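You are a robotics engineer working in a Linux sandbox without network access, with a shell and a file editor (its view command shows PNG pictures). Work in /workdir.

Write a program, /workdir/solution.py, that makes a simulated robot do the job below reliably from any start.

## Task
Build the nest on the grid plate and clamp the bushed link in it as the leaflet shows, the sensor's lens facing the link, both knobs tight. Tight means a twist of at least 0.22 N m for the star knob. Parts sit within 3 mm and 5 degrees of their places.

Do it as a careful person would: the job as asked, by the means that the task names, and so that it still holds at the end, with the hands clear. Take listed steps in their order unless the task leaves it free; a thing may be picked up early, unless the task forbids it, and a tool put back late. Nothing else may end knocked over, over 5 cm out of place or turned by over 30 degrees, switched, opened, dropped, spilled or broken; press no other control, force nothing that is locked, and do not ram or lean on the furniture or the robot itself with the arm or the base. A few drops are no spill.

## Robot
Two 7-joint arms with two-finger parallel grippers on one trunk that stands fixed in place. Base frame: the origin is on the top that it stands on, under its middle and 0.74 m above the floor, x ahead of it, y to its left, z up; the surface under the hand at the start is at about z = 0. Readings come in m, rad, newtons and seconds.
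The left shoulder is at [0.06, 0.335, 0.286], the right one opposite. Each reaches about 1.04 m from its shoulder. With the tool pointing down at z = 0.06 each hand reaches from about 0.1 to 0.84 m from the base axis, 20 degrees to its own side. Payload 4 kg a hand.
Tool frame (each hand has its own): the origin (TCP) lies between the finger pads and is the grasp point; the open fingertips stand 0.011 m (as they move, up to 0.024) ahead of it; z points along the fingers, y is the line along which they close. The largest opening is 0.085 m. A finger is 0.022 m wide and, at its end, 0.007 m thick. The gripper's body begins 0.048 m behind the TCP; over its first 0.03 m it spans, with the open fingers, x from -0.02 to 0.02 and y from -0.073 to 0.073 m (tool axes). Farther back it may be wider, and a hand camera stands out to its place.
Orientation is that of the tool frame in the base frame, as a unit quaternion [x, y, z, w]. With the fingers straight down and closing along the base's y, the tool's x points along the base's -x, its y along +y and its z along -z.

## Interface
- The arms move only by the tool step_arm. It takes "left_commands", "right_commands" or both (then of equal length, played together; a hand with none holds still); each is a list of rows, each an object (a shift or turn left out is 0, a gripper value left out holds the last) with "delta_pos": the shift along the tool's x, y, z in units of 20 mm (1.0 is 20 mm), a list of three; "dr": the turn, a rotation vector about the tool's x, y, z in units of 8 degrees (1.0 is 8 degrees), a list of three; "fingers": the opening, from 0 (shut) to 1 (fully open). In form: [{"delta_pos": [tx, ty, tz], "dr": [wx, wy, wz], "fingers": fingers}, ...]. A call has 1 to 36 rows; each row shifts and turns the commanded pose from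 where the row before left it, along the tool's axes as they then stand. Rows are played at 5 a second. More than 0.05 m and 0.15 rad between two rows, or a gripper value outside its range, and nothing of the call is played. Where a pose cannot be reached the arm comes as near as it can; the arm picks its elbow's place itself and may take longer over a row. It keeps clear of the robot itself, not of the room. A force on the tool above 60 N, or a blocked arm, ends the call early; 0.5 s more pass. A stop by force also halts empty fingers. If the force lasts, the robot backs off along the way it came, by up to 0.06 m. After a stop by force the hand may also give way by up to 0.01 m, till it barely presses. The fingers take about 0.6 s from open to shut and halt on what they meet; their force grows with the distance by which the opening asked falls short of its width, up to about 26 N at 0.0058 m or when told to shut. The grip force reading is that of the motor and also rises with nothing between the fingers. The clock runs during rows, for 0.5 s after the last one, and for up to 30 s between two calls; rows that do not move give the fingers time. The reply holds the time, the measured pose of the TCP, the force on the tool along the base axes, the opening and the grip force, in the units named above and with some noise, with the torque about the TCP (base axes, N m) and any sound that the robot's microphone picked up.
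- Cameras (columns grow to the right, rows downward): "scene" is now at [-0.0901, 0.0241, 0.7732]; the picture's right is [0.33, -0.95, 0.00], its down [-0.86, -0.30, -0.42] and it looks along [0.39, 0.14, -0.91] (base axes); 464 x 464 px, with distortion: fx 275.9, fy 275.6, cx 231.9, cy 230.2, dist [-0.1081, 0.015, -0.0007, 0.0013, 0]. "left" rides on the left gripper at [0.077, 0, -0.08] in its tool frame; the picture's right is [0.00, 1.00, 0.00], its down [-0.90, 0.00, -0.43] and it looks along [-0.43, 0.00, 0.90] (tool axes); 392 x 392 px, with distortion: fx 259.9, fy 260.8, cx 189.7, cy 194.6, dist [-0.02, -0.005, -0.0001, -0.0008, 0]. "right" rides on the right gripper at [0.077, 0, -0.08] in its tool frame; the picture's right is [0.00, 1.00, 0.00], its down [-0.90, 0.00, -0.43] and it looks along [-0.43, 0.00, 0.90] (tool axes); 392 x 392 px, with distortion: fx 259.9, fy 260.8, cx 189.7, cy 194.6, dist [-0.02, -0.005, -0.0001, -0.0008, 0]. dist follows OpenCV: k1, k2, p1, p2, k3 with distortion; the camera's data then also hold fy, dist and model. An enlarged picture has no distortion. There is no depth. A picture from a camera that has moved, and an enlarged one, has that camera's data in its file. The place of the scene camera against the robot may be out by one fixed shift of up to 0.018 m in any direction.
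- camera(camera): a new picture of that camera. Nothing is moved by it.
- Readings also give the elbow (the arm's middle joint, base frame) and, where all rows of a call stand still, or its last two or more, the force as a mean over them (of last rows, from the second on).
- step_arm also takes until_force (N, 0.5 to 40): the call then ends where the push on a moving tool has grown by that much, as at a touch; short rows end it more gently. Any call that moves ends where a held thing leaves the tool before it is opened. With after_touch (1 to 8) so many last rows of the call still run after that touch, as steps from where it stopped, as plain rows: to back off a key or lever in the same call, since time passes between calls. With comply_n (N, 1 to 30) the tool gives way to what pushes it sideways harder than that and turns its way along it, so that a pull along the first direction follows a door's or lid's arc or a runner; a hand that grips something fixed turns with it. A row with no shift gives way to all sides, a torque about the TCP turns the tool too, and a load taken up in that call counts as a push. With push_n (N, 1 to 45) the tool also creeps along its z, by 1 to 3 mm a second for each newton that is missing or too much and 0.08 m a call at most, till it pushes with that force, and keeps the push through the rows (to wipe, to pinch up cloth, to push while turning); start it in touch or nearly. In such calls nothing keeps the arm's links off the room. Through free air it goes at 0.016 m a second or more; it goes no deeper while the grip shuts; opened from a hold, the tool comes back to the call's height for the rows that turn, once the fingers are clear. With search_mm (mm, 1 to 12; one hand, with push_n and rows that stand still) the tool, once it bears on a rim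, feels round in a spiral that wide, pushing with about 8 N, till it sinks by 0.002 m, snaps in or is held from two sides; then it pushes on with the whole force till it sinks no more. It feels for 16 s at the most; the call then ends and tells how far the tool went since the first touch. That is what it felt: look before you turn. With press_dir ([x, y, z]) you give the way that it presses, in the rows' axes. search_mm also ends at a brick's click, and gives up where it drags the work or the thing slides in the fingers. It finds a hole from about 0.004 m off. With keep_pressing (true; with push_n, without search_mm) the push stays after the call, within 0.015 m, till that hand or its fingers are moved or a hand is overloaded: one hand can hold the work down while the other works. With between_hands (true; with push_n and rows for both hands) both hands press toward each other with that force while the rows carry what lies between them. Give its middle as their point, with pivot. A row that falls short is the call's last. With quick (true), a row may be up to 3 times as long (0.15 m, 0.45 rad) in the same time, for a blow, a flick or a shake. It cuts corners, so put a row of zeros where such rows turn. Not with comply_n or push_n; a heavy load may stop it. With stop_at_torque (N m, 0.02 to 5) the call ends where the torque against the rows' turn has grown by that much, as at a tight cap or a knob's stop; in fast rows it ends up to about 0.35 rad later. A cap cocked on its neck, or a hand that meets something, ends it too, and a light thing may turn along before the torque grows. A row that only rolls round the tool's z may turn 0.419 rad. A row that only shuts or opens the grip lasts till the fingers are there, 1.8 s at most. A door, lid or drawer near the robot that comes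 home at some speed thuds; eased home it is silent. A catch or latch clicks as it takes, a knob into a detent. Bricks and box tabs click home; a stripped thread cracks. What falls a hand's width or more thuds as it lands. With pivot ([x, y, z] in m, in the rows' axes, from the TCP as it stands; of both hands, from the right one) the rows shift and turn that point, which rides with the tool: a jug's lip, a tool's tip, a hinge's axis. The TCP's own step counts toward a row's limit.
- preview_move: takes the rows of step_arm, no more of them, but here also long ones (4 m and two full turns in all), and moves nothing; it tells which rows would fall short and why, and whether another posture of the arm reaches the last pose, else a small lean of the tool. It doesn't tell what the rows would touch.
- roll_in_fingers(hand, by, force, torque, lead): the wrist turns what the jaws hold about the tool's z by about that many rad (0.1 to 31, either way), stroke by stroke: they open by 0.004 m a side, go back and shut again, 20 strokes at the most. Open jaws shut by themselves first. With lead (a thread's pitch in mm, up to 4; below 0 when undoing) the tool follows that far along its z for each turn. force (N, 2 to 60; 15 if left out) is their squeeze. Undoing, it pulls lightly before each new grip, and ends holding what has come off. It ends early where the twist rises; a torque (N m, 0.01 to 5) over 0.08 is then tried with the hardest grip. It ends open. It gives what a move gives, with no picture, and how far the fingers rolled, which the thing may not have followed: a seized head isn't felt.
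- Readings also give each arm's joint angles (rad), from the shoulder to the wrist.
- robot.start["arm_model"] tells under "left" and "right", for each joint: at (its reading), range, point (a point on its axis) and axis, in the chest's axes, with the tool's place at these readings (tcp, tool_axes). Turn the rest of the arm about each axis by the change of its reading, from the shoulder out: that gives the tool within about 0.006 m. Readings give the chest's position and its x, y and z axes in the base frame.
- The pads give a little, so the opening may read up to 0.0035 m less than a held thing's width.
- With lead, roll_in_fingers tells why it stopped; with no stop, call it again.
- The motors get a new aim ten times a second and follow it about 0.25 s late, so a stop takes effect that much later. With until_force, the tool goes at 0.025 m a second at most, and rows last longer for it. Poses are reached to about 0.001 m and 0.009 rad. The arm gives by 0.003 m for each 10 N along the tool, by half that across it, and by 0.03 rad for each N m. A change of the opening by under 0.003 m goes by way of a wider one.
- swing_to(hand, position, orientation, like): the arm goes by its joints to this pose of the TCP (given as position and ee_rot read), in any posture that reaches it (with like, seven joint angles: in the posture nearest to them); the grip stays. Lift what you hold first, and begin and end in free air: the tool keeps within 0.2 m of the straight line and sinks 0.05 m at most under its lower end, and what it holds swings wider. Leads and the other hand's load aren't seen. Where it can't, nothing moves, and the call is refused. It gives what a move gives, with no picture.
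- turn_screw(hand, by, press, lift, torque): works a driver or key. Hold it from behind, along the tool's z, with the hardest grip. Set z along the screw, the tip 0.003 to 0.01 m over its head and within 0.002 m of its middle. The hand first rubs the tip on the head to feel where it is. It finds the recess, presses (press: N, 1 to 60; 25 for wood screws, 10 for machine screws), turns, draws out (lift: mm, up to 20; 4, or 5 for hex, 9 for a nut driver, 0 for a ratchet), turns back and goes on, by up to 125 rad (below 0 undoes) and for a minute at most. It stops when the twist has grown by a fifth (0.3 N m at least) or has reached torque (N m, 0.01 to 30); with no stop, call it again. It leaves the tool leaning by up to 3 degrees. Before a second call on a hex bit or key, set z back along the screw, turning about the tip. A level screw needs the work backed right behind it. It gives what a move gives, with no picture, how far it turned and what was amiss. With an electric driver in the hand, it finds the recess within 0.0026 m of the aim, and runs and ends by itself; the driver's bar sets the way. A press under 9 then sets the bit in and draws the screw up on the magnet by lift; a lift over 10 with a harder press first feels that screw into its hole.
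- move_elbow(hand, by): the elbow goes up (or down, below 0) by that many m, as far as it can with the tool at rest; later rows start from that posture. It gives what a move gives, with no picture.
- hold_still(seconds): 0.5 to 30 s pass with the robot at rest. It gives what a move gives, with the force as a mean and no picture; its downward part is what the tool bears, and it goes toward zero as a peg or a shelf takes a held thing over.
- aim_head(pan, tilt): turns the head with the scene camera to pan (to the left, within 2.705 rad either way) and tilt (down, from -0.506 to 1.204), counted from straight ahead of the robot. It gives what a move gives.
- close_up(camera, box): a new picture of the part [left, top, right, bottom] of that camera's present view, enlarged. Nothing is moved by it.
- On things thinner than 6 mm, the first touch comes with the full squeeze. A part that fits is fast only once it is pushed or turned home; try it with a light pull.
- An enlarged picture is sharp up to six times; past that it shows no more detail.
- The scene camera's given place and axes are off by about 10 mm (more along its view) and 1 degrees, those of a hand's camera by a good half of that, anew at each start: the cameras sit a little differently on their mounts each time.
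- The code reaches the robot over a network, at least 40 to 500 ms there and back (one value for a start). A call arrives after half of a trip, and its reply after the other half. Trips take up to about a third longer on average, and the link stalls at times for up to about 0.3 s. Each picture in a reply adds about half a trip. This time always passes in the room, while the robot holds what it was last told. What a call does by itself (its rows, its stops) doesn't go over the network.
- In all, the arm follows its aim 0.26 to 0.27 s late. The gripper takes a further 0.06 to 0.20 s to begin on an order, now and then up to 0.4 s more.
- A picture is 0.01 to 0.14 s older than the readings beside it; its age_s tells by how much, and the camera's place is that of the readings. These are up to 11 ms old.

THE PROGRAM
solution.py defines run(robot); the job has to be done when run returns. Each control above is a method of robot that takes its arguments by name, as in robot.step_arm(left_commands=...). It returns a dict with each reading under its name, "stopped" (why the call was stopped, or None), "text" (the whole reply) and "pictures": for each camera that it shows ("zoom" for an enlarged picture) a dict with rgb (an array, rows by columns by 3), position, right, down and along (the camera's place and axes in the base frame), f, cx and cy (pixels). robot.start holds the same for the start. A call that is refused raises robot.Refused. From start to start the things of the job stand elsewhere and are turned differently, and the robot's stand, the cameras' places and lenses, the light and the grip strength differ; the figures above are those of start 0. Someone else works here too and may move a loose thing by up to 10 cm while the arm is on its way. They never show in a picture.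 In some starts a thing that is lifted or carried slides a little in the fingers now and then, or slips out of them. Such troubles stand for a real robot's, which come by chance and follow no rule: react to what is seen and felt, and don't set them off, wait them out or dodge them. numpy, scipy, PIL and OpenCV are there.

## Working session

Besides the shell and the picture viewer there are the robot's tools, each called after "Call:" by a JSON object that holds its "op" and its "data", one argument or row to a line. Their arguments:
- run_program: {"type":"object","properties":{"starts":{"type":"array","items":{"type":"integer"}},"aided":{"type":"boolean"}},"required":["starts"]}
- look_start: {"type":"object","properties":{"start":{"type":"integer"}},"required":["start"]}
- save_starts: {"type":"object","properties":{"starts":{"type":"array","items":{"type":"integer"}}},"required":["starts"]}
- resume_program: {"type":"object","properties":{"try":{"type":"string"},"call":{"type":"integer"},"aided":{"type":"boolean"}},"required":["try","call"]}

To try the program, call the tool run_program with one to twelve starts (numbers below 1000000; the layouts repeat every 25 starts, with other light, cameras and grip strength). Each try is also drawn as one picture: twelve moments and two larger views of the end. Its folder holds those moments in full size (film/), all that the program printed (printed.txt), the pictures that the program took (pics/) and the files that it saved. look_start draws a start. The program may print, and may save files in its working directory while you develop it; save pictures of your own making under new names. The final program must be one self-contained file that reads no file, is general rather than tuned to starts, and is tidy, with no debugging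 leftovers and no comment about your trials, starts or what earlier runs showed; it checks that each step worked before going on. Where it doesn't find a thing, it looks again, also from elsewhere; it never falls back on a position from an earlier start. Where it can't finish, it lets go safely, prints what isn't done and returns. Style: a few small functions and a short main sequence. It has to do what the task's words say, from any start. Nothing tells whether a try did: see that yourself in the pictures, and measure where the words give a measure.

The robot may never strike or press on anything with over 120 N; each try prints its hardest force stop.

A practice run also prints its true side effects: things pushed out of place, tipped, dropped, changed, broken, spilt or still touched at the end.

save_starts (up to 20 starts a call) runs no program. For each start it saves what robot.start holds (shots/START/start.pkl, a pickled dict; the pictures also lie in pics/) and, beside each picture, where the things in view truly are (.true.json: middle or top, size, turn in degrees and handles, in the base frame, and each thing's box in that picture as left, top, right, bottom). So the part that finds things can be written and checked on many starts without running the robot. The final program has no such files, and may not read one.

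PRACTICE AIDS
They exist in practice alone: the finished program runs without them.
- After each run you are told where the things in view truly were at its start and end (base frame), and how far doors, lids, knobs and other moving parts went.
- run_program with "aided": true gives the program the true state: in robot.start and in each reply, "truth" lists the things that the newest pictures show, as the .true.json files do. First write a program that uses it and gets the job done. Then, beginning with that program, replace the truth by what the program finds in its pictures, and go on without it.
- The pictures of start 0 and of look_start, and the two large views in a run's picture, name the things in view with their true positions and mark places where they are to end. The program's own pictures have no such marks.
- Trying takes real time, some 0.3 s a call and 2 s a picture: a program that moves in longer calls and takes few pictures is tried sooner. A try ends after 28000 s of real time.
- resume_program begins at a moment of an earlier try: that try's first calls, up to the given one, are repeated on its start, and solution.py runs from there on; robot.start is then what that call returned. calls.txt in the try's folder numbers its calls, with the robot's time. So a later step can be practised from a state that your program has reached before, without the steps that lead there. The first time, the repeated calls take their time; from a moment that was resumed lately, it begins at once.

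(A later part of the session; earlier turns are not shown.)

```bash
cd /workdir && ls && ls src dev && wc -l src/*.py && cat mk.sh && cat src/00_head.py src/10_shapes.py
```

```text
__pycache__
cal0.py
dev
lay.py
mk.sh
mont.py
pics
runs
shots
showlog.py
solution.py
src
start0
v
dev:
c1.py
ed.py
load.py
lv.py
lw.py
m10.py
m2.py
m3.py
m4.py
m5.py
m6.py
m7.py
m8.py
m9.py
meas.py
rec.py
t1.py
t2.py
t3.py
t4.py
t5.py
t6.py
t7.py
t8.py
t9.py
truth.py
x1.py
x2.py
x3.py
x4.py
x5.py
x_lib.py

src:
00_head.py
10_shapes.py
15_parts.py
16_seats.py
20_view.py
30_arm.py
40_cell.py
50_room.py
55_calib.py
60_find.py
65_search.py
70_plan.py
   81 src/00_head.py
   97 src/10_shapes.py
  126 src/15_parts.py
   14 src/16_seats.py
  223 src/20_view.py
  335 src/30_arm.py
   60 src/40_cell.py
   59 src/50_room.py
  132 src/55_calib.py
  179 src/60_find.py
  152 src/65_search.py
  156 src/70_plan.py
 1614 total
#!/bin/bash
cd /workdir
if [ -z "$1" ]; then cat src/[0-9]*.py > solution.py; else cat src/[0-8]*.py dev/rec.py dev/$1.py > solution.py; fi
python3 -m py_compile solution.py; date
"""Builds the nest for link C-52 on the grid plate and clamps the bushed link in it.

The plate's holes calibrate the cameras. Every part is found by fitting the outline of its
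solid model to the pictures, gripped in a pose that is checked for reach and clearance, seen
again in the fingers, felt home and then looked at in its place.
Lengths are in metres and poses are 4x4 matrices in the base frame, unless said otherwise.
"""
from collections import namedtuple
from functools import cache, cached_property, reduce

import cv2
import numpy as np
from scipy import ndimage
from scipy.optimize import least_squares
from scipy.spatial.transform import Rotation

MM = 0.001
UP = np.array([0.0, 0.0, 1.0])


class Trouble(Exception):
    """A step did not work out."""


# ---------------------------------------------------------------- poses

def shift(x=0.0, y=0.0, z=0.0):
    pose = np.eye(4)
    pose[:3, 3] = x, y, z
    return pose


def turn(axis, degrees):
    pose = np.eye(4)
    pose[:3, :3] = Rotation.from_euler(axis, degrees, degrees=True).as_matrix()
    return pose


def nudge(twist):
    """The pose made of a shift (first three numbers) and a rotation vector (last three)."""
    pose = shift(*twist[:3])
    pose[:3, :3] = cv2.Rodrigues(np.array(twist[3:6], float))[0]
    return pose


def twist_of(pose):
    return np.r_[pose[:3, 3], Rotation.from_matrix(pose[:3, :3]).as_rotvec()]


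def inverse(pose):
    return np.linalg.inv(pose)


def place(pose, points):
    return points @ pose[:3, :3].T + pose[:3, 3]


def local(pose, points):
    return (points - pose[:3, 3]) @ pose[:3, :3]


def unit(vectors):
    return vectors / (np.linalg.norm(vectors, axis=-1, keepdims=True) + 1e-12)


def ramp(values, low, high):
    return np.clip((values - low) / (high - low), 0, 1)


def heading(pose):
    return np.degrees(np.arctan2(pose[1, 0], pose[0, 0]))


def lean(pose):
    """Degrees between the pose's z axis and the vertical."""
    return np.degrees(np.arccos(np.clip(pose[2, 2], -1, 1)))


def apart(a, b):
    return np.linalg.norm(a[:3, 3] - b[:3, 3])


# ---------------------------------------------------------------- solid models

def ring(radius, z, x=0.0, y=0.0, lobes=0.0):
    """Points and tangents round a level circle, or round a six-lobed star (in mm)."""
    a = np.linspace(0, 2 * np.pi, int(np.clip(radius * 3, 16, 60)), endpoint=False)
    curve = lambda t: np.stack([x + (radius + lobes * np.cos(6 * t)) * np.cos(t),
                                y + (radius + lobes * np.cos(6 * t)) * np.sin(t), z + 0 * t], 1)
    return np.c_[curve(a) * MM, unit(curve(a + 1e-3) - curve(a))]


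def line(a, b):
    """Points and tangents along a straight edge (in mm)."""
    a, b = np.array(a, float), np.array(b, float)
    count = int(np.clip(np.linalg.norm(b - a) / 2.5, 2, 24))
    points = a + (np.arange(count)[:, None] + 0.5) / count * (b - a)
    return np.c_[points * MM, np.tile(unit(b - a), (count, 1))]


def loop(*corners):
    return np.vstack([line(a, b) for a, b in zip(corners, corners[1:] + corners[:1])])


def box_edges(x0, x1, y0, y1, z0, z1):
    corners = (x0, y0), (x1, y0), (x1, y1), (x0, y1)
    return np.vstack([loop(*[(x, y, z) for x, y in corners]) for z in (z0, z1)]
                     + [line((x, y, z0), (x, y, z1)) for x, y in corners])


class Shape:
    """Upright cones (x, y, z0, z1, r0, r1), boxes (x0, x1, y0, y1, z0, z1) and edges, in mm."""

    def __init__(self, cones=(), boxes=(), edges=(), shank=0):
        self.shank = shank * MM
        self.cones = np.array(cones, float).reshape(-1, 6) * MM
        self.boxes = np.array(boxes, float).reshape(-1, 6) * MM
        self.edges = np.vstack(edges) if edges else np.zeros((0, 6))
        bounds = [(x - max(r), x + max(r), y - max(r), y + max(r), z0, z1)
                  for x, y, z0, z1, *r in self.cones] + list(self.boxes)
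        low, high = np.min(bounds, 0)[::2], np.max(bounds, 0)[1::2]
        self.middle, self.size = (low + high) / 2, high - low
        self.radius = np.linalg.norm(self.size) / 2

    @cached_property
    def core(self):
        """Points spread through the inside of the shape, above its bare shank."""
        points = self.middle + self.size * (np.random.default_rng(0).random((1500, 3)) - 0.5)
        return points[(self.distance(points) < -MM) & (points[:, 2] > self.shank)][:40]

    def distance(self, points):
        """Signed distance from points in the shape's frame to its surface."""
        x, y, z = np.ascontiguousarray(np.moveaxis(points, -1, 0))
        nearest = np.full(x.shape, np.inf)
        sides = []
        for cx, cy, z0, z1, r0, r1 in self.cones:
            radius = r0 if r0 == r1 else np.interp(z, (z0, z1), (r0, r1))
            sides.append([np.sqrt((x - cx) ** 2 + (y - cy) ** 2) - radius, np.maximum(z0 - z, z - z1)])
        for x0, x1, y0, y1, z0, z1 in self.boxes:
            sides.append([np.maximum(x0 - x, x - x1), np.maximum(y0 - y, y - y1),
                          np.maximum(z0 - z, z - z1)])
        for gaps in sides:
            outside = np.sqrt(sum(np.maximum(gap, 0) ** 2 for gap in gaps))
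            nearest = np.minimum(nearest, outside + np.minimum(reduce(np.maximum, gaps), 0))
        return nearest

    def hides(self, points, eye, depth=0.4 * MM):
        """Which points' lines to the eye pass that deep through the shape (all in its frame)."""
        way = eye - points + 1e-9
        start = 1.5 * MM / np.linalg.norm(way, axis=1)
        hidden = np.zeros(len(points), bool)
        for box in self.boxes:
            low, high = (box[::2] + depth - points) / way, (box[1::2] - depth - points) / way
            hidden |= (np.maximum(np.minimum(low, high).max(1), start) < np.minimum(np.maximum(low, high).min(1), 1))
        for x, y, z0, z1, r0, r1 in self.cones:
            low, high = (z0 + depth - points[:, 2]) / way[:, 2], (z1 - depth - points[:, 2]) / way[:, 2]
            enter, leave = np.maximum(np.minimum(low, high), start), np.minimum(np.maximum(low, high), 1)
            dx, dy = points[:, 0] - x, points[:, 1] - y
            closest = np.clip(-(dx * way[:, 0] + dy * way[:, 1]) / (way[:, 0] ** 2 + way[:, 1] ** 2), enter, leave)
            for t in [closest] if r0 == r1 else [closest, enter, leave]:
                radius = r0 + (r1 - r0) * (points[:, 2] + t * way[:, 2] - z0) / (z1 - z0) - depth
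                hidden |= (enter < leave) & ((dx + t * way[:, 0]) ** 2 + (dy + t * way[:, 1]) ** 2 < radius ** 2)
        return hidden

    def outline(self, eye):
        """Points and tangents of the edges and rims that the eye sees."""
        edges = [self.edges]
        for x, y, z0, z1, r0, r1 in self.cones / MM:
            if z1 - z0 > 4:
                dx, dy, dz = eye / MM - (x, y, z0)
                cosine = (r0 + (r1 - r0) * dz / (z1 - z0)) / (np.hypot(dx, dy) + 1e-9)
                for side in (-1, 1) if abs(cosine) < 1 else ():
                    a = np.arctan2(dy, dx) + side * np.arccos(cosine)
                    edges.append(line(*[(x + r * np.cos(a), y + r * np.sin(a), z)
                                        for r, z in ((r0, z0), (r1, z1))]))
        edges = np.vstack(edges)
        return edges[~self.hides(edges[:, :3], eye)]
```

```bash
cd /workdir && cat src/15_parts.py src/16_seats.py src/20_view.py
```

```text
# ---------------------------------------------------------------- the kit (mm, z up from the foot)

def peg(cones, edges, boxes=()):
    """A part that stands on a shank which fits the plate's holes."""
    return Shape([(0, 0, 0, 14, 5.8, 5.8)] + cones, boxes, [ring(5.6, 0.5)] + edges, shank=14)


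def link_shape():
    eyes = [ring(r, z, x) for x in (-100, 100) for r, z in ((17, 16), (7.1, 16), (17, 0))]
    arms = [line((24 * s, 14 * t, z), (84 * s, 10.8 * t, z))
            for s in (-1, 1) for t in (-1, 1) for z in (0, 14.7)]
    tab = [line((11.7 * s, -24, z), (11.7 * s, -55, z)) for s in (-1, 1) for z in (0, 15)]
    return Shape([(0, 0, 0, 34, 24, 24), (100, 0, 0, 16, 17, 17), (-100, 0, 0, 16, 17, 17)],
                 [(-85, 85, -11, 11, 0, 15), (-11.7, 11.7, -63, 0, 0, 15)],
                 [ring(24, 34), ring(14.4, 34), ring(24, 0), line((-5, -63, 15), (5, -63, 15))]
                 + eyes + arms + tab)


def sensor_shape():
    """The lens looks along -y."""
    lens = [(5.2 * np.cos(a), -11.7, 46 + 5.2 * np.sin(a)) for a in np.arange(8) * np.pi / 4]
    return peg([], [box_edges(-10.7, 10.7, -9.8, 9.8, 14.3, 59.6), loop(*lens),
                    loop((-6.8, -10.1, 33), (6.8, -10.1, 33), (6.8, -10.1, 54), (-6.8, -10.1, 54)),
                    loop((-6.9, -9.6, 60), (6.9, -9.6, 60), (6.9, -3.7, 60), (-6.9, -3.7, 60))],
               [(-10.8, 10.8, -9.9, 9.9, 14, 59.8)])


# Points and normals on the sensor's dark window, and on the dark patch on top at that side.
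SENSOR_MARKS = np.array([(x * MM, -10.2 * MM, z * MM, 0, -1, 0) for x in (-4, 0, 4) for z in (36, 43, 50)]
                        + [(x * MM, y * MM, 60.2 * MM, 0, 0, 1) for x in (-3, 0, 3) for y in (-7.6, -6.6, -5.6)])

GRID = [(x, y) for x in (-75, -25, 25, 75) for y in (-100, -50, 0, 50, 100)]
STUDS = [(25, 50), (25, -50)]
HOLES = [spot for spot in GRID if spot not in STUDS]
BOARD_HOLES = [(x, y) for x in (-81, -27, 27, 81) for y in (-29, 29)]
PLATE_TOP = 32 * MM

SHAPES = {
    "pad": peg([(0, 0, 14, 35, 11.9, 11.9), (0, 0, 35, 38, 11.9, 8.5)], [ring(8.5, 38), ring(11.9, 14.3)]),
    "pin": peg([(0, 0, 14, 35.5, 11.9, 11.9), (0, 0, 35.5, 51.8, 6.6, 6.6), (0, 0, 51.8, 60, 6.6, 2.9)],
               [ring(11.3, 35.5), ring(11.8, 13.8), ring(2.9, 60)]),
    "post": peg([(0, 0, 14, 53.2, 10, 10), (0, 0, 53.2, 54, 10, 9.3)],
                [ring(9.3, 54), ring(10, 53.2), ring(9.9, 13.9)]),
    "sensor": sensor_shape(),
    "link": link_shape(),
    "bush": Shape([(0, 0, 0, 25.5, 14.1, 14.1), (0, 0, 25.5, 34.5, 17.9, 17.9)], (),
                  [ring(17.9, 33.3), ring(17.8, 25.5), ring(14.1, 1.8), ring(7.3, 35.1), ring(5.2, 35.1)]),
    "strap": Shape((), [(-11.9, 11.9, -61.3, 61.3, 0, 12)], [box_edges(-11.9, 11.9, -61.3, 61.3, 0, 12), ring(5, 12)]),
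    "washer": Shape([(0, 0, 0, 6, 13, 13)], (), [ring(13, 6), ring(4.5, 6), ring(13, 0)]),
    "knob": Shape([(0, 0, 0, 9, 9, 9)] + [(0, 0, z, z + 3.25, 15.8, 15.8) for z in (9, 12.25, 15.5, 18.75)], (),
                  [ring(16.7, 22, lobes=1.2), ring(4.3, 22), ring(17.2, 9.4, lobes=1.2), ring(9, 0), ring(4, 0)]),
    "stand": Shape([(x, 0, z, z + 2.5, r, r) for x in (-30, 30) for z, r in ((3, 7.5), (5.4, 7.5), (8, 3.3))],
                   [(-50, 50, -16, 16, 0, 3)], [loop((-50, -16, 3), (50, -16, 3), (50, 16, 3), (-50, 16, 3))]),
    "board": Shape((), [(-108, 108, -56, 56, 0, 22)],
                   [box_edges(-108, 108, -56, 56, 0, 22)] + [ring(6, 22, x, y) for x, y in BOARD_HOLES]),
    "plate": Shape([(x, y, 0, 68, 4, 4) for x, y in STUDS] + [(x, y, 0, 4, 8, 8) for x, y in STUDS],
                   [(-105, 105, -130, 130, -32, 0), (-100, 100, -150, 150, -32, -18)],
                   [ring(8.8, 0, x, y) for x, y in HOLES]
                   + [loop((-105, -130, 0), (105, -130, 0), (105, 130, 0), (-105, 130, 0))]),
    "stud": Shape([(0, 0, 0, 68, 4, 4)]),
    "leaflet": Shape((), [(-2, 2, -210, 210, 0, 305)],
                     [loop((-2, -210, 0), (-2, 210, 0), (-2, 210, 305), (-2, -210, 305))]),
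    "slab": Shape((), [(0, 2000, -2000, 2000, -2000, 2000)]),
    "mast": Shape([(0, 0, 0, 140, 52, 52)], [(-60, 78, -24, 24, 70, 135)]),
    "pole": Shape([(0, 0, 0, 750, 24, 24)]),
    "shoulder": Shape([(0, 0, 0, 335, 50, 50)]),
}
LEAFLET_LEAN = 30
LEAFLET_DEPTH = 0.2


# What is loose on the bench: how many, their paint, and the turn that leaves them as they are.
Kind = namedtuple("Kind", "count tint period")
KINDS = {"board": Kind(1, "blue", 180), "stand": Kind(1, "blue", 180), "link": Kind(1, "pale", 360),
         "strap": Kind(2, "black", 180), "bush": Kind(1, "orange", 0), "knob": Kind(2, "yellow", 60),
         "sensor": Kind(1, "yellow", 360), "pin": Kind(2, "yellow", 0), "pad": Kind(3, "black", 0),
         "washer": Kind(2, "pale", 0), "post": Kind(2, "pale", 0)}


class Thing:
    def __init__(self, kind, pose, upright=True, shape=None):
        self.kind, self.pose, self.shape = kind, pose, shape or SHAPES[kind]
        self.upright = upright      # it stands the right way up on a known level
        self.placed = False         # it sits in its seat
        self.sharpness = 0.0        # pixels per metre in the picture that gave its pose

    @property
    def middle(self):
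        return place(self.pose, self.shape.middle)

    def hides(self, points, eye, depth=0.0):
        hidden, way = np.zeros(len(points), bool), eye - points
        along = np.clip(np.sum((self.middle - points) * way, 1) / np.sum(way ** 2, 1), 0, 1)
        near = np.sum((points + along[:, None] * way - self.middle) ** 2, 1) < (self.shape.radius - depth) ** 2
        if near.any():
            hidden[near] = self.shape.hides(local(self.pose, points[near]), local(self.pose, eye), depth)
        return hidden


def squared(kind, pose):
    """The plainest form of a pose: face up if both faces are alike, y level if the part is round."""
    if kind in ("washer", "strap") and pose[2, 2] < 0:
        pose = pose @ shift(z=SHAPES[kind].size[2]) @ turn("y", 180)
    if not KINDS[kind].period and lean(pose) > 5:
        pose = pose @ turn("z", np.degrees(np.arctan2(pose[2, 1], pose[2, 0])))
    return pose


def clearance(balls, things, far=0.045):
    """The gaps (sets, things) between each set of balls (sets, n, 4: middle, radius) and each thing."""
    points, radii = balls[..., :3].reshape(-1, 3), balls[..., 3].ravel()
    lengths, gaps = np.sum(points ** 2, 1), np.full((len(things), len(points)), far)
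    for gap, thing in zip(gaps, things):
        middle = thing.middle
        near = np.flatnonzero(lengths - 2 * points @ middle + middle @ middle < (thing.shape.radius + far + radii) ** 2)
        if len(near):
            gap[near] = np.minimum(thing.shape.distance(local(thing.pose, points[near])) - radii[near], far)
    return gaps.reshape(len(things), len(balls), -1).min(-1).T


def carried(balls, poses):
    """The balls moved by each of the poses."""
    middles = balls[:, :3] @ poses[:, :3, :3].transpose(0, 2, 1) + poses[:, None, :3, 3]
    return np.concatenate([middles, np.broadcast_to(balls[:, 3:], middles.shape[:2] + (1,))], -1)



def seat(x, y, z, yaw=0):
    return shift(x * MM, y * MM, z * MM) @ turn("z", yaw)


# The leaflet's steps in their order: each part's pose on the plate, whose x points to the leaflet.
SEATS = ([("pad", seat(x, y, -14)) for x, y in ((-25, -50), (-25, 50), (-75, 0))]
         + [("pin", seat(-25, y, -14)) for y in (-100, 100)]
         + [("post", seat(75, y, -14)) for y in (-50, 50)]
         + [("sensor", seat(25, 100, -14, -90)), ("link", seat(-25, 0, 24, -90)), ("bush", seat(-25, 0, 32.5))]
         + [("strap", seat(x, y, 40, 90)) for x, y in STUDS]
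         + [("washer", seat(x, y, 52)) for x, y in STUDS]
         + [("knob", seat(x, y, 58)) for x, y in STUDS])

# ---------------------------------------------------------------- pictures

class View:
    """A picture with its camera; mount is the correction of the camera's given pose."""

    def __init__(self, picture, mount=None):
        self.rgb = picture["rgb"].astype(np.float32)
        self.tone = np.sqrt(self.rgb + 8)
        self.given = shift(*picture["position"])
        axes = np.stack([picture[name] for name in ("right", "down", "along")], 1)
        self.given[:3, :3] = Rotation.from_matrix(axes).as_matrix()
        self.pose = self.given if mount is None else self.given @ mount
        self.focal = np.array([picture["f"], picture.get("fy", picture["f"])])
        self.centre = np.array([picture["cx"], picture["cy"]]) - 0.5
        self.dist = np.array(picture.get("dist", np.zeros(5)), float)
        self.white = np.full(3, 170.0)      # how the plate looks to this camera
        self.hand = []                      # the fingers,
        self.limbs = np.zeros((0, 4))       # the arms
        self.things = []                    # and the things that may be in the way
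        self.maps = {}

    @property
    def eye(self):
        return self.pose[:3, 3]

    def project(self, points, pose=None):
        seen = local(self.pose if pose is None else pose, points)
        x, y = np.moveaxis(np.clip(seen[..., :2] / np.maximum(seen[..., 2:], 1e-3), -1.6, 1.6), -1, 0)
        k1, k2, p1, p2, k3 = self.dist
        r2 = x * x + y * y
        gain = 1 + r2 * (k1 + r2 * (k2 + r2 * k3))
        bent = np.stack([x * gain + 2 * p1 * x * y + p2 * (r2 + 2 * x * x),
                         y * gain + p1 * (r2 + 2 * y * y) + 2 * p2 * x * y], -1)
        return bent * self.focal + self.centre

    def scale(self, point):
        """Pixels per metre at a point."""
        return self.focal[0] / max(local(self.pose, point)[2], 0.02)

    def inside(self, pixels, margin=2):
        return (pixels.min(-1) >= margin) & (pixels.max(-1) < len(self.rgb) - 1 - margin)

    def sees(self, points, margin=0.0):
        """Which points are in the picture, with the margin between their line of sight and all else."""
        depths = np.maximum(local(self.pose, points)[:, 2], 0.02)
        seen = self.inside(self.project(points), 2 + margin * self.focal[0] / depths)
        for thing in self.hand + self.things:
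            if seen.any():
                seen[seen] = ~thing.hides(points[seen], self.eye, -margin * (thing.kind != "slab"))
        rays, balls = points[seen] - self.eye, self.limbs[:, :3] - self.eye
        lengths = np.linalg.norm(rays, axis=1, keepdims=True)
        along = rays / lengths @ balls.T
        hit = np.sum(balls ** 2, 1) - along ** 2 < (self.limbs[:, 3] + margin) ** 2
        seen[seen] = ~(hit & (along > 0) & (along < lengths)).any(1)
        return seen

    def edge_maps(self, tolerance):
        """For eight directions, how clearly an edge lies across each within the tolerance (pixels)."""
        grade = round(2 * np.log2(max(tolerance, 0.7)))
        if grade not in self.maps:
            tolerance = 2 ** (grade / 2)
            blur = max(0.25 * tolerance, 0.6)
            tone = cv2.GaussianBlur(self.tone, (0, 0), blur)
            dy, dx = np.gradient(tone, axis=(0, 1))
            xx, yy, xy = (dx * dx).sum(-1), (dy * dy).sum(-1), (dx * dy).sum(-1)
            steps = 2.5 * np.hypot(blur, 0.8) * np.sqrt(xx + yy)
            strength, angle = steps ** 2 / (steps ** 2 + (1.5 * EDGE) ** 2), 0.5 * np.arctan2(2 * xy, xx - yy)
            disc = cv2.getStructuringElement(cv2.MORPH_ELLIPSE, (2 * int(0.8 * tolerance) + 1,) * 2)
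            maps = [np.float32(strength * np.cos(angle - k * np.pi / 8) ** 8) for k in range(8)]
            self.maps[grade] = np.array([cv2.GaussianBlur(cv2.dilate(m, disc), (0, 0), 0.5 * tolerance) for m in maps])
        return self.maps[grade]

    @cached_property
    def tints(self):
        """How much each pixel looks like each paint; black and pale are judged against the ground."""
        reach = 0.045 * self.scale(self.eye + self.pose[:3, 2] * self.eye[2] / max(-self.pose[2, 2], 0.5))
        small = cv2.resize(self.rgb.astype(np.uint8), (64, 64), interpolation=cv2.INTER_AREA)
        ground = cv2.resize(cv2.medianBlur(small, 2 * int(np.clip(reach * 64 / len(self.rgb), 3, 24)) + 1), self.rgb.shape[:2])
        light = np.log((cv2.GaussianBlur(self.rgb, (0, 0), 0.8) + 6) / (self.white + 6))
        red, green, blue = np.moveaxis(light, -1, 0)
        above = np.moveaxis(light - np.log((ground + 6.0) / (self.white + 6)), -1, 0)
        orange = ramp(red - green, 0.18, 0.36) * ramp((red - green) / np.maximum(green - blue, 0.05), 0.5, 0.8)
        tints = {"orange": orange, "yellow": ramp(green - blue, 0.35, 0.6) * (1 - orange),
                 "blue": ramp(blue - red, 0.3, 0.55)}
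        plain = 1 - np.maximum.reduce(list(tints.values()))
        tints["black"] = ramp(-above[1], 0.3, 1.0) * plain
        tints["pale"] = plain * ramp(above[1], -0.7, -0.4) * np.maximum.reduce([
            ramp(above[1], 0.12, 0.3), 0.5 * ramp(-above[1], 0.15, 0.35),
            ramp(above[0] + above[2] - 2 * above[1], 0.06, 0.14)])
        return {name: tint.astype(np.float32) for name, tint in tints.items()}

    def steps_across(self, pixels, normals, reach):
        """Offsets along the normals, and how strongly the colour changes at each."""
        offsets = np.arange(-np.ceil(reach) - 1, np.ceil(reach) + 1.1, 0.5)
        lines = pixels[:, None] + offsets[:, None] * normals[:, None]
        along = normals[:, None, ::-1] * (1, -1)
        tones = sum(sample(self.tone, lines + k * along) for k in (-1.5, 0, 1.5)) / 3
        return offsets[2:-2], np.linalg.norm(tones[:, 4:] - tones[:, :-4], axis=-1)


def sample(image, pixels):
    """The image's values at pixel places of any array shape."""
    flat = pixels.reshape(-1, 2).astype(np.float32)
    padded = np.resize(flat, (len(flat) // 1024 + 1, 1024, 2))
    values = cv2.remap(image, padded, None, cv2.INTER_LINEAR, borderMode=cv2.BORDER_REPLICATE)
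    return values.reshape(-1, *image.shape[2:])[:len(flat)].reshape(pixels.shape[:-1] + image.shape[2:])


# ---------------------------------------------------------------- fitting outlines

EDGE = 0.6      # the step of tone that counts as a clear edge


def seen_outline(view, shape, pose):
    """The outline's points in the shape's frame, their pixels and their normals."""
    edges = shape.outline(local(pose, view.eye))
    edges = edges[view.sees(place(pose, edges[:, :3]))]
    pixels = view.project(place(pose, edges[:, :3]))
    along = unit(view.project(place(pose, edges[:, :3] + 1e-4 * edges[:, 3:])) - pixels)
    return edges[:, :3], pixels, along[:, ::-1] * (1, -1)


def match_edges(view, shape, pose, reach):
    """For each outline point: the point, its normal, where its edge lies along that, a weight."""
    points, pixels, normals = seen_outline(view, shape, pose)
    if not len(points):
        return points, normals, np.zeros(0), np.zeros(0)
    reach = max(reach * view.scale(place(pose, shape.middle)), 1.5)
    offsets, steps = view.steps_across(pixels, normals, reach + 1)
    left, mid, right = steps[:, :-2], steps[:, 1:-1], steps[:, 2:]
    merit = (mid >= left) * (mid > right) * mid / (mid + 2 * EDGE) * np.exp(-(offsets[1:-1] / reach) ** 2)
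    rows, best = np.arange(len(points)), merit.argmax(1)
    left, mid, right = left[rows, best], mid[rows, best], right[rows, best]
    offset = offsets[1:-1][best] + 0.25 * np.clip((right - left) / (2 * mid - left - right + 1e-6), -1, 1)
    weight = (merit[rows, best] > 0) * mid ** 2 / (mid ** 2 + EDGE ** 2)
    return points, normals, np.sum(pixels * normals, 1) + offset, weight


def adjust(shape, views, poses_of, spreads, reaches):
    """Finds the numbers for which the shape's outline lies on the edges in all the views.

    poses_of(numbers) gives the shape's pose and the cameras' poses; spreads tell how far each
    number may stray from zero. Returns the numbers and the share of the outline that is met.
    """
    spreads = np.array(spreads, float)
    scaled, free = np.zeros(len(spreads)), np.flatnonzero(spreads)
    for reach in reaches:
        pose, cameras = poses_of(scaled * spreads)
        for view, camera in zip(views, cameras):
            view.pose = camera
        matches = [match_edges(view, shape, pose, reach) for view in views]
        weights = np.concatenate([match[3] for match in matches])
        if len(weights) < 12:
            return scaled * spreads, 0.0
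        noise = np.concatenate([np.full(len(match[3]), max(0.4 * reach * view.scale(pose[:3, 3]), 0.6))
                                for view, match in zip(views, matches)])

        def misses(numbers):
            pose, cameras = poses_of(numbers * spreads)
            return np.concatenate([np.sum(view.project(place(pose, points), camera) * normals, 1) - goal
                                   for view, camera, (points, normals, goal, _) in zip(views, cameras, matches)]) / noise

        miss = misses(scaled)
        slopes = np.stack([misses(scaled + 1e-3 * np.eye(len(scaled))[i]) - miss for i in free], 1) / 1e-3
        step = np.zeros(len(free))
        for _ in range(5):
            trust = 0.25 * weights / (1 + (miss + slopes @ step) ** 2)
            step = -np.linalg.solve(slopes.T @ (slopes * trust[:, None]) + np.eye(len(free)),
                                    slopes.T @ (trust * miss) + scaled[free])
        scaled[free] += step
    return scaled * spreads, float(np.mean(weights * np.exp(-(miss + slopes @ step) ** 2 / 4)))


COARSE = np.array([4, 3, 2, 1.4, 1, 0.7, 0.5, 0.5]) * MM
WIDE, FINE = np.r_[7 * MM, 5.5 * MM, COARSE], COARSE[3:]


def fit(shape, pose, views, spreads, reaches=COARSE, axes=None):
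    """Fits a pose. Spreads (m, rad) hold along the base's or the given axes, about the middle."""
    pivot = shift(*place(pose, shape.middle))
    if axes is not None:
        pivot[:3, :3] = axes[:3, :3]
    rest, cameras = inverse(pivot) @ pose, [view.pose for view in views]
    moved = lambda numbers: pivot @ nudge(numbers) @ rest
    numbers, share = adjust(shape, views, lambda numbers: (moved(numbers), cameras), spreads, reaches)
    return moved(numbers), share


def scan(shape, poses, views, slides, step, tint=None):
    """Tries each pose at each slide. Returns the merit and best place of each, the best first."""
    middle = place(poses[0], shape.middle)
    moves = [np.round(view.project(middle + slides) - view.project(middle)).astype(int) for view in views]
    maps = [view.edge_maps(0.7 * step * view.scale(middle)) for view in views]
    rim = max(np.abs(move).max() for move in moves) + 1
    maps = [np.pad(np.concatenate([edges, [view.tints[tint] if tint else 0 * edges[0]]]), ((0, 0), (rim, rim), (rim, rim)))
            for view, edges in zip(views, maps)]
    found = []
    for pose in poses:
        merit, total = np.zeros(len(slides)), 5
        for view, layers, move in zip(views, maps, moves):
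            _, pixels, normals = seen_outline(view, shape, pose)
            keep = slice(None, None, len(pixels) // 64 + 1)
            pixels, core = pixels[keep], view.project(place(pose, shape.core[:20]))
            layer = np.round(np.arctan2(*normals[keep].T[::-1]) * 8 / np.pi).astype(int) % 8
            u, v = np.clip(np.vstack([pixels, core]).round().astype(int), 0, len(view.rgb) - 1).T + rim
            spots = np.ravel_multi_index((np.r_[layer, np.full(len(core), 8)], v, u), layers.shape)
            weights = np.r_[np.ones(len(pixels)), np.full(len(core), 0.4 * len(pixels) / len(core))].astype(np.float32)
            merit += weights @ layers.ravel()[spots[:, None] + move @ (1, layers.shape[2])]
            total += len(pixels)
        found.append((merit.max() / total, shift(*slides[merit.argmax()]) @ pose))
    return sorted(found, key=lambda pair: -pair[0])


def lattice(half, step, rise=0.0):
    """Shifts in all directions on the level, and up to the rise."""
    ticks = step * np.arange(-round(half / step), round(half / step) + 1)
    return np.stack(np.meshgrid(ticks, ticks, np.arange(0, rise + 1e-9, step), indexing="ij"), -1).reshape(-1, 3)


def level(spread, yaw_spread):
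    """Spreads for a thing that stands on a known level."""
    return [spread, spread, 0, 0, 0, yaw_spread]
```

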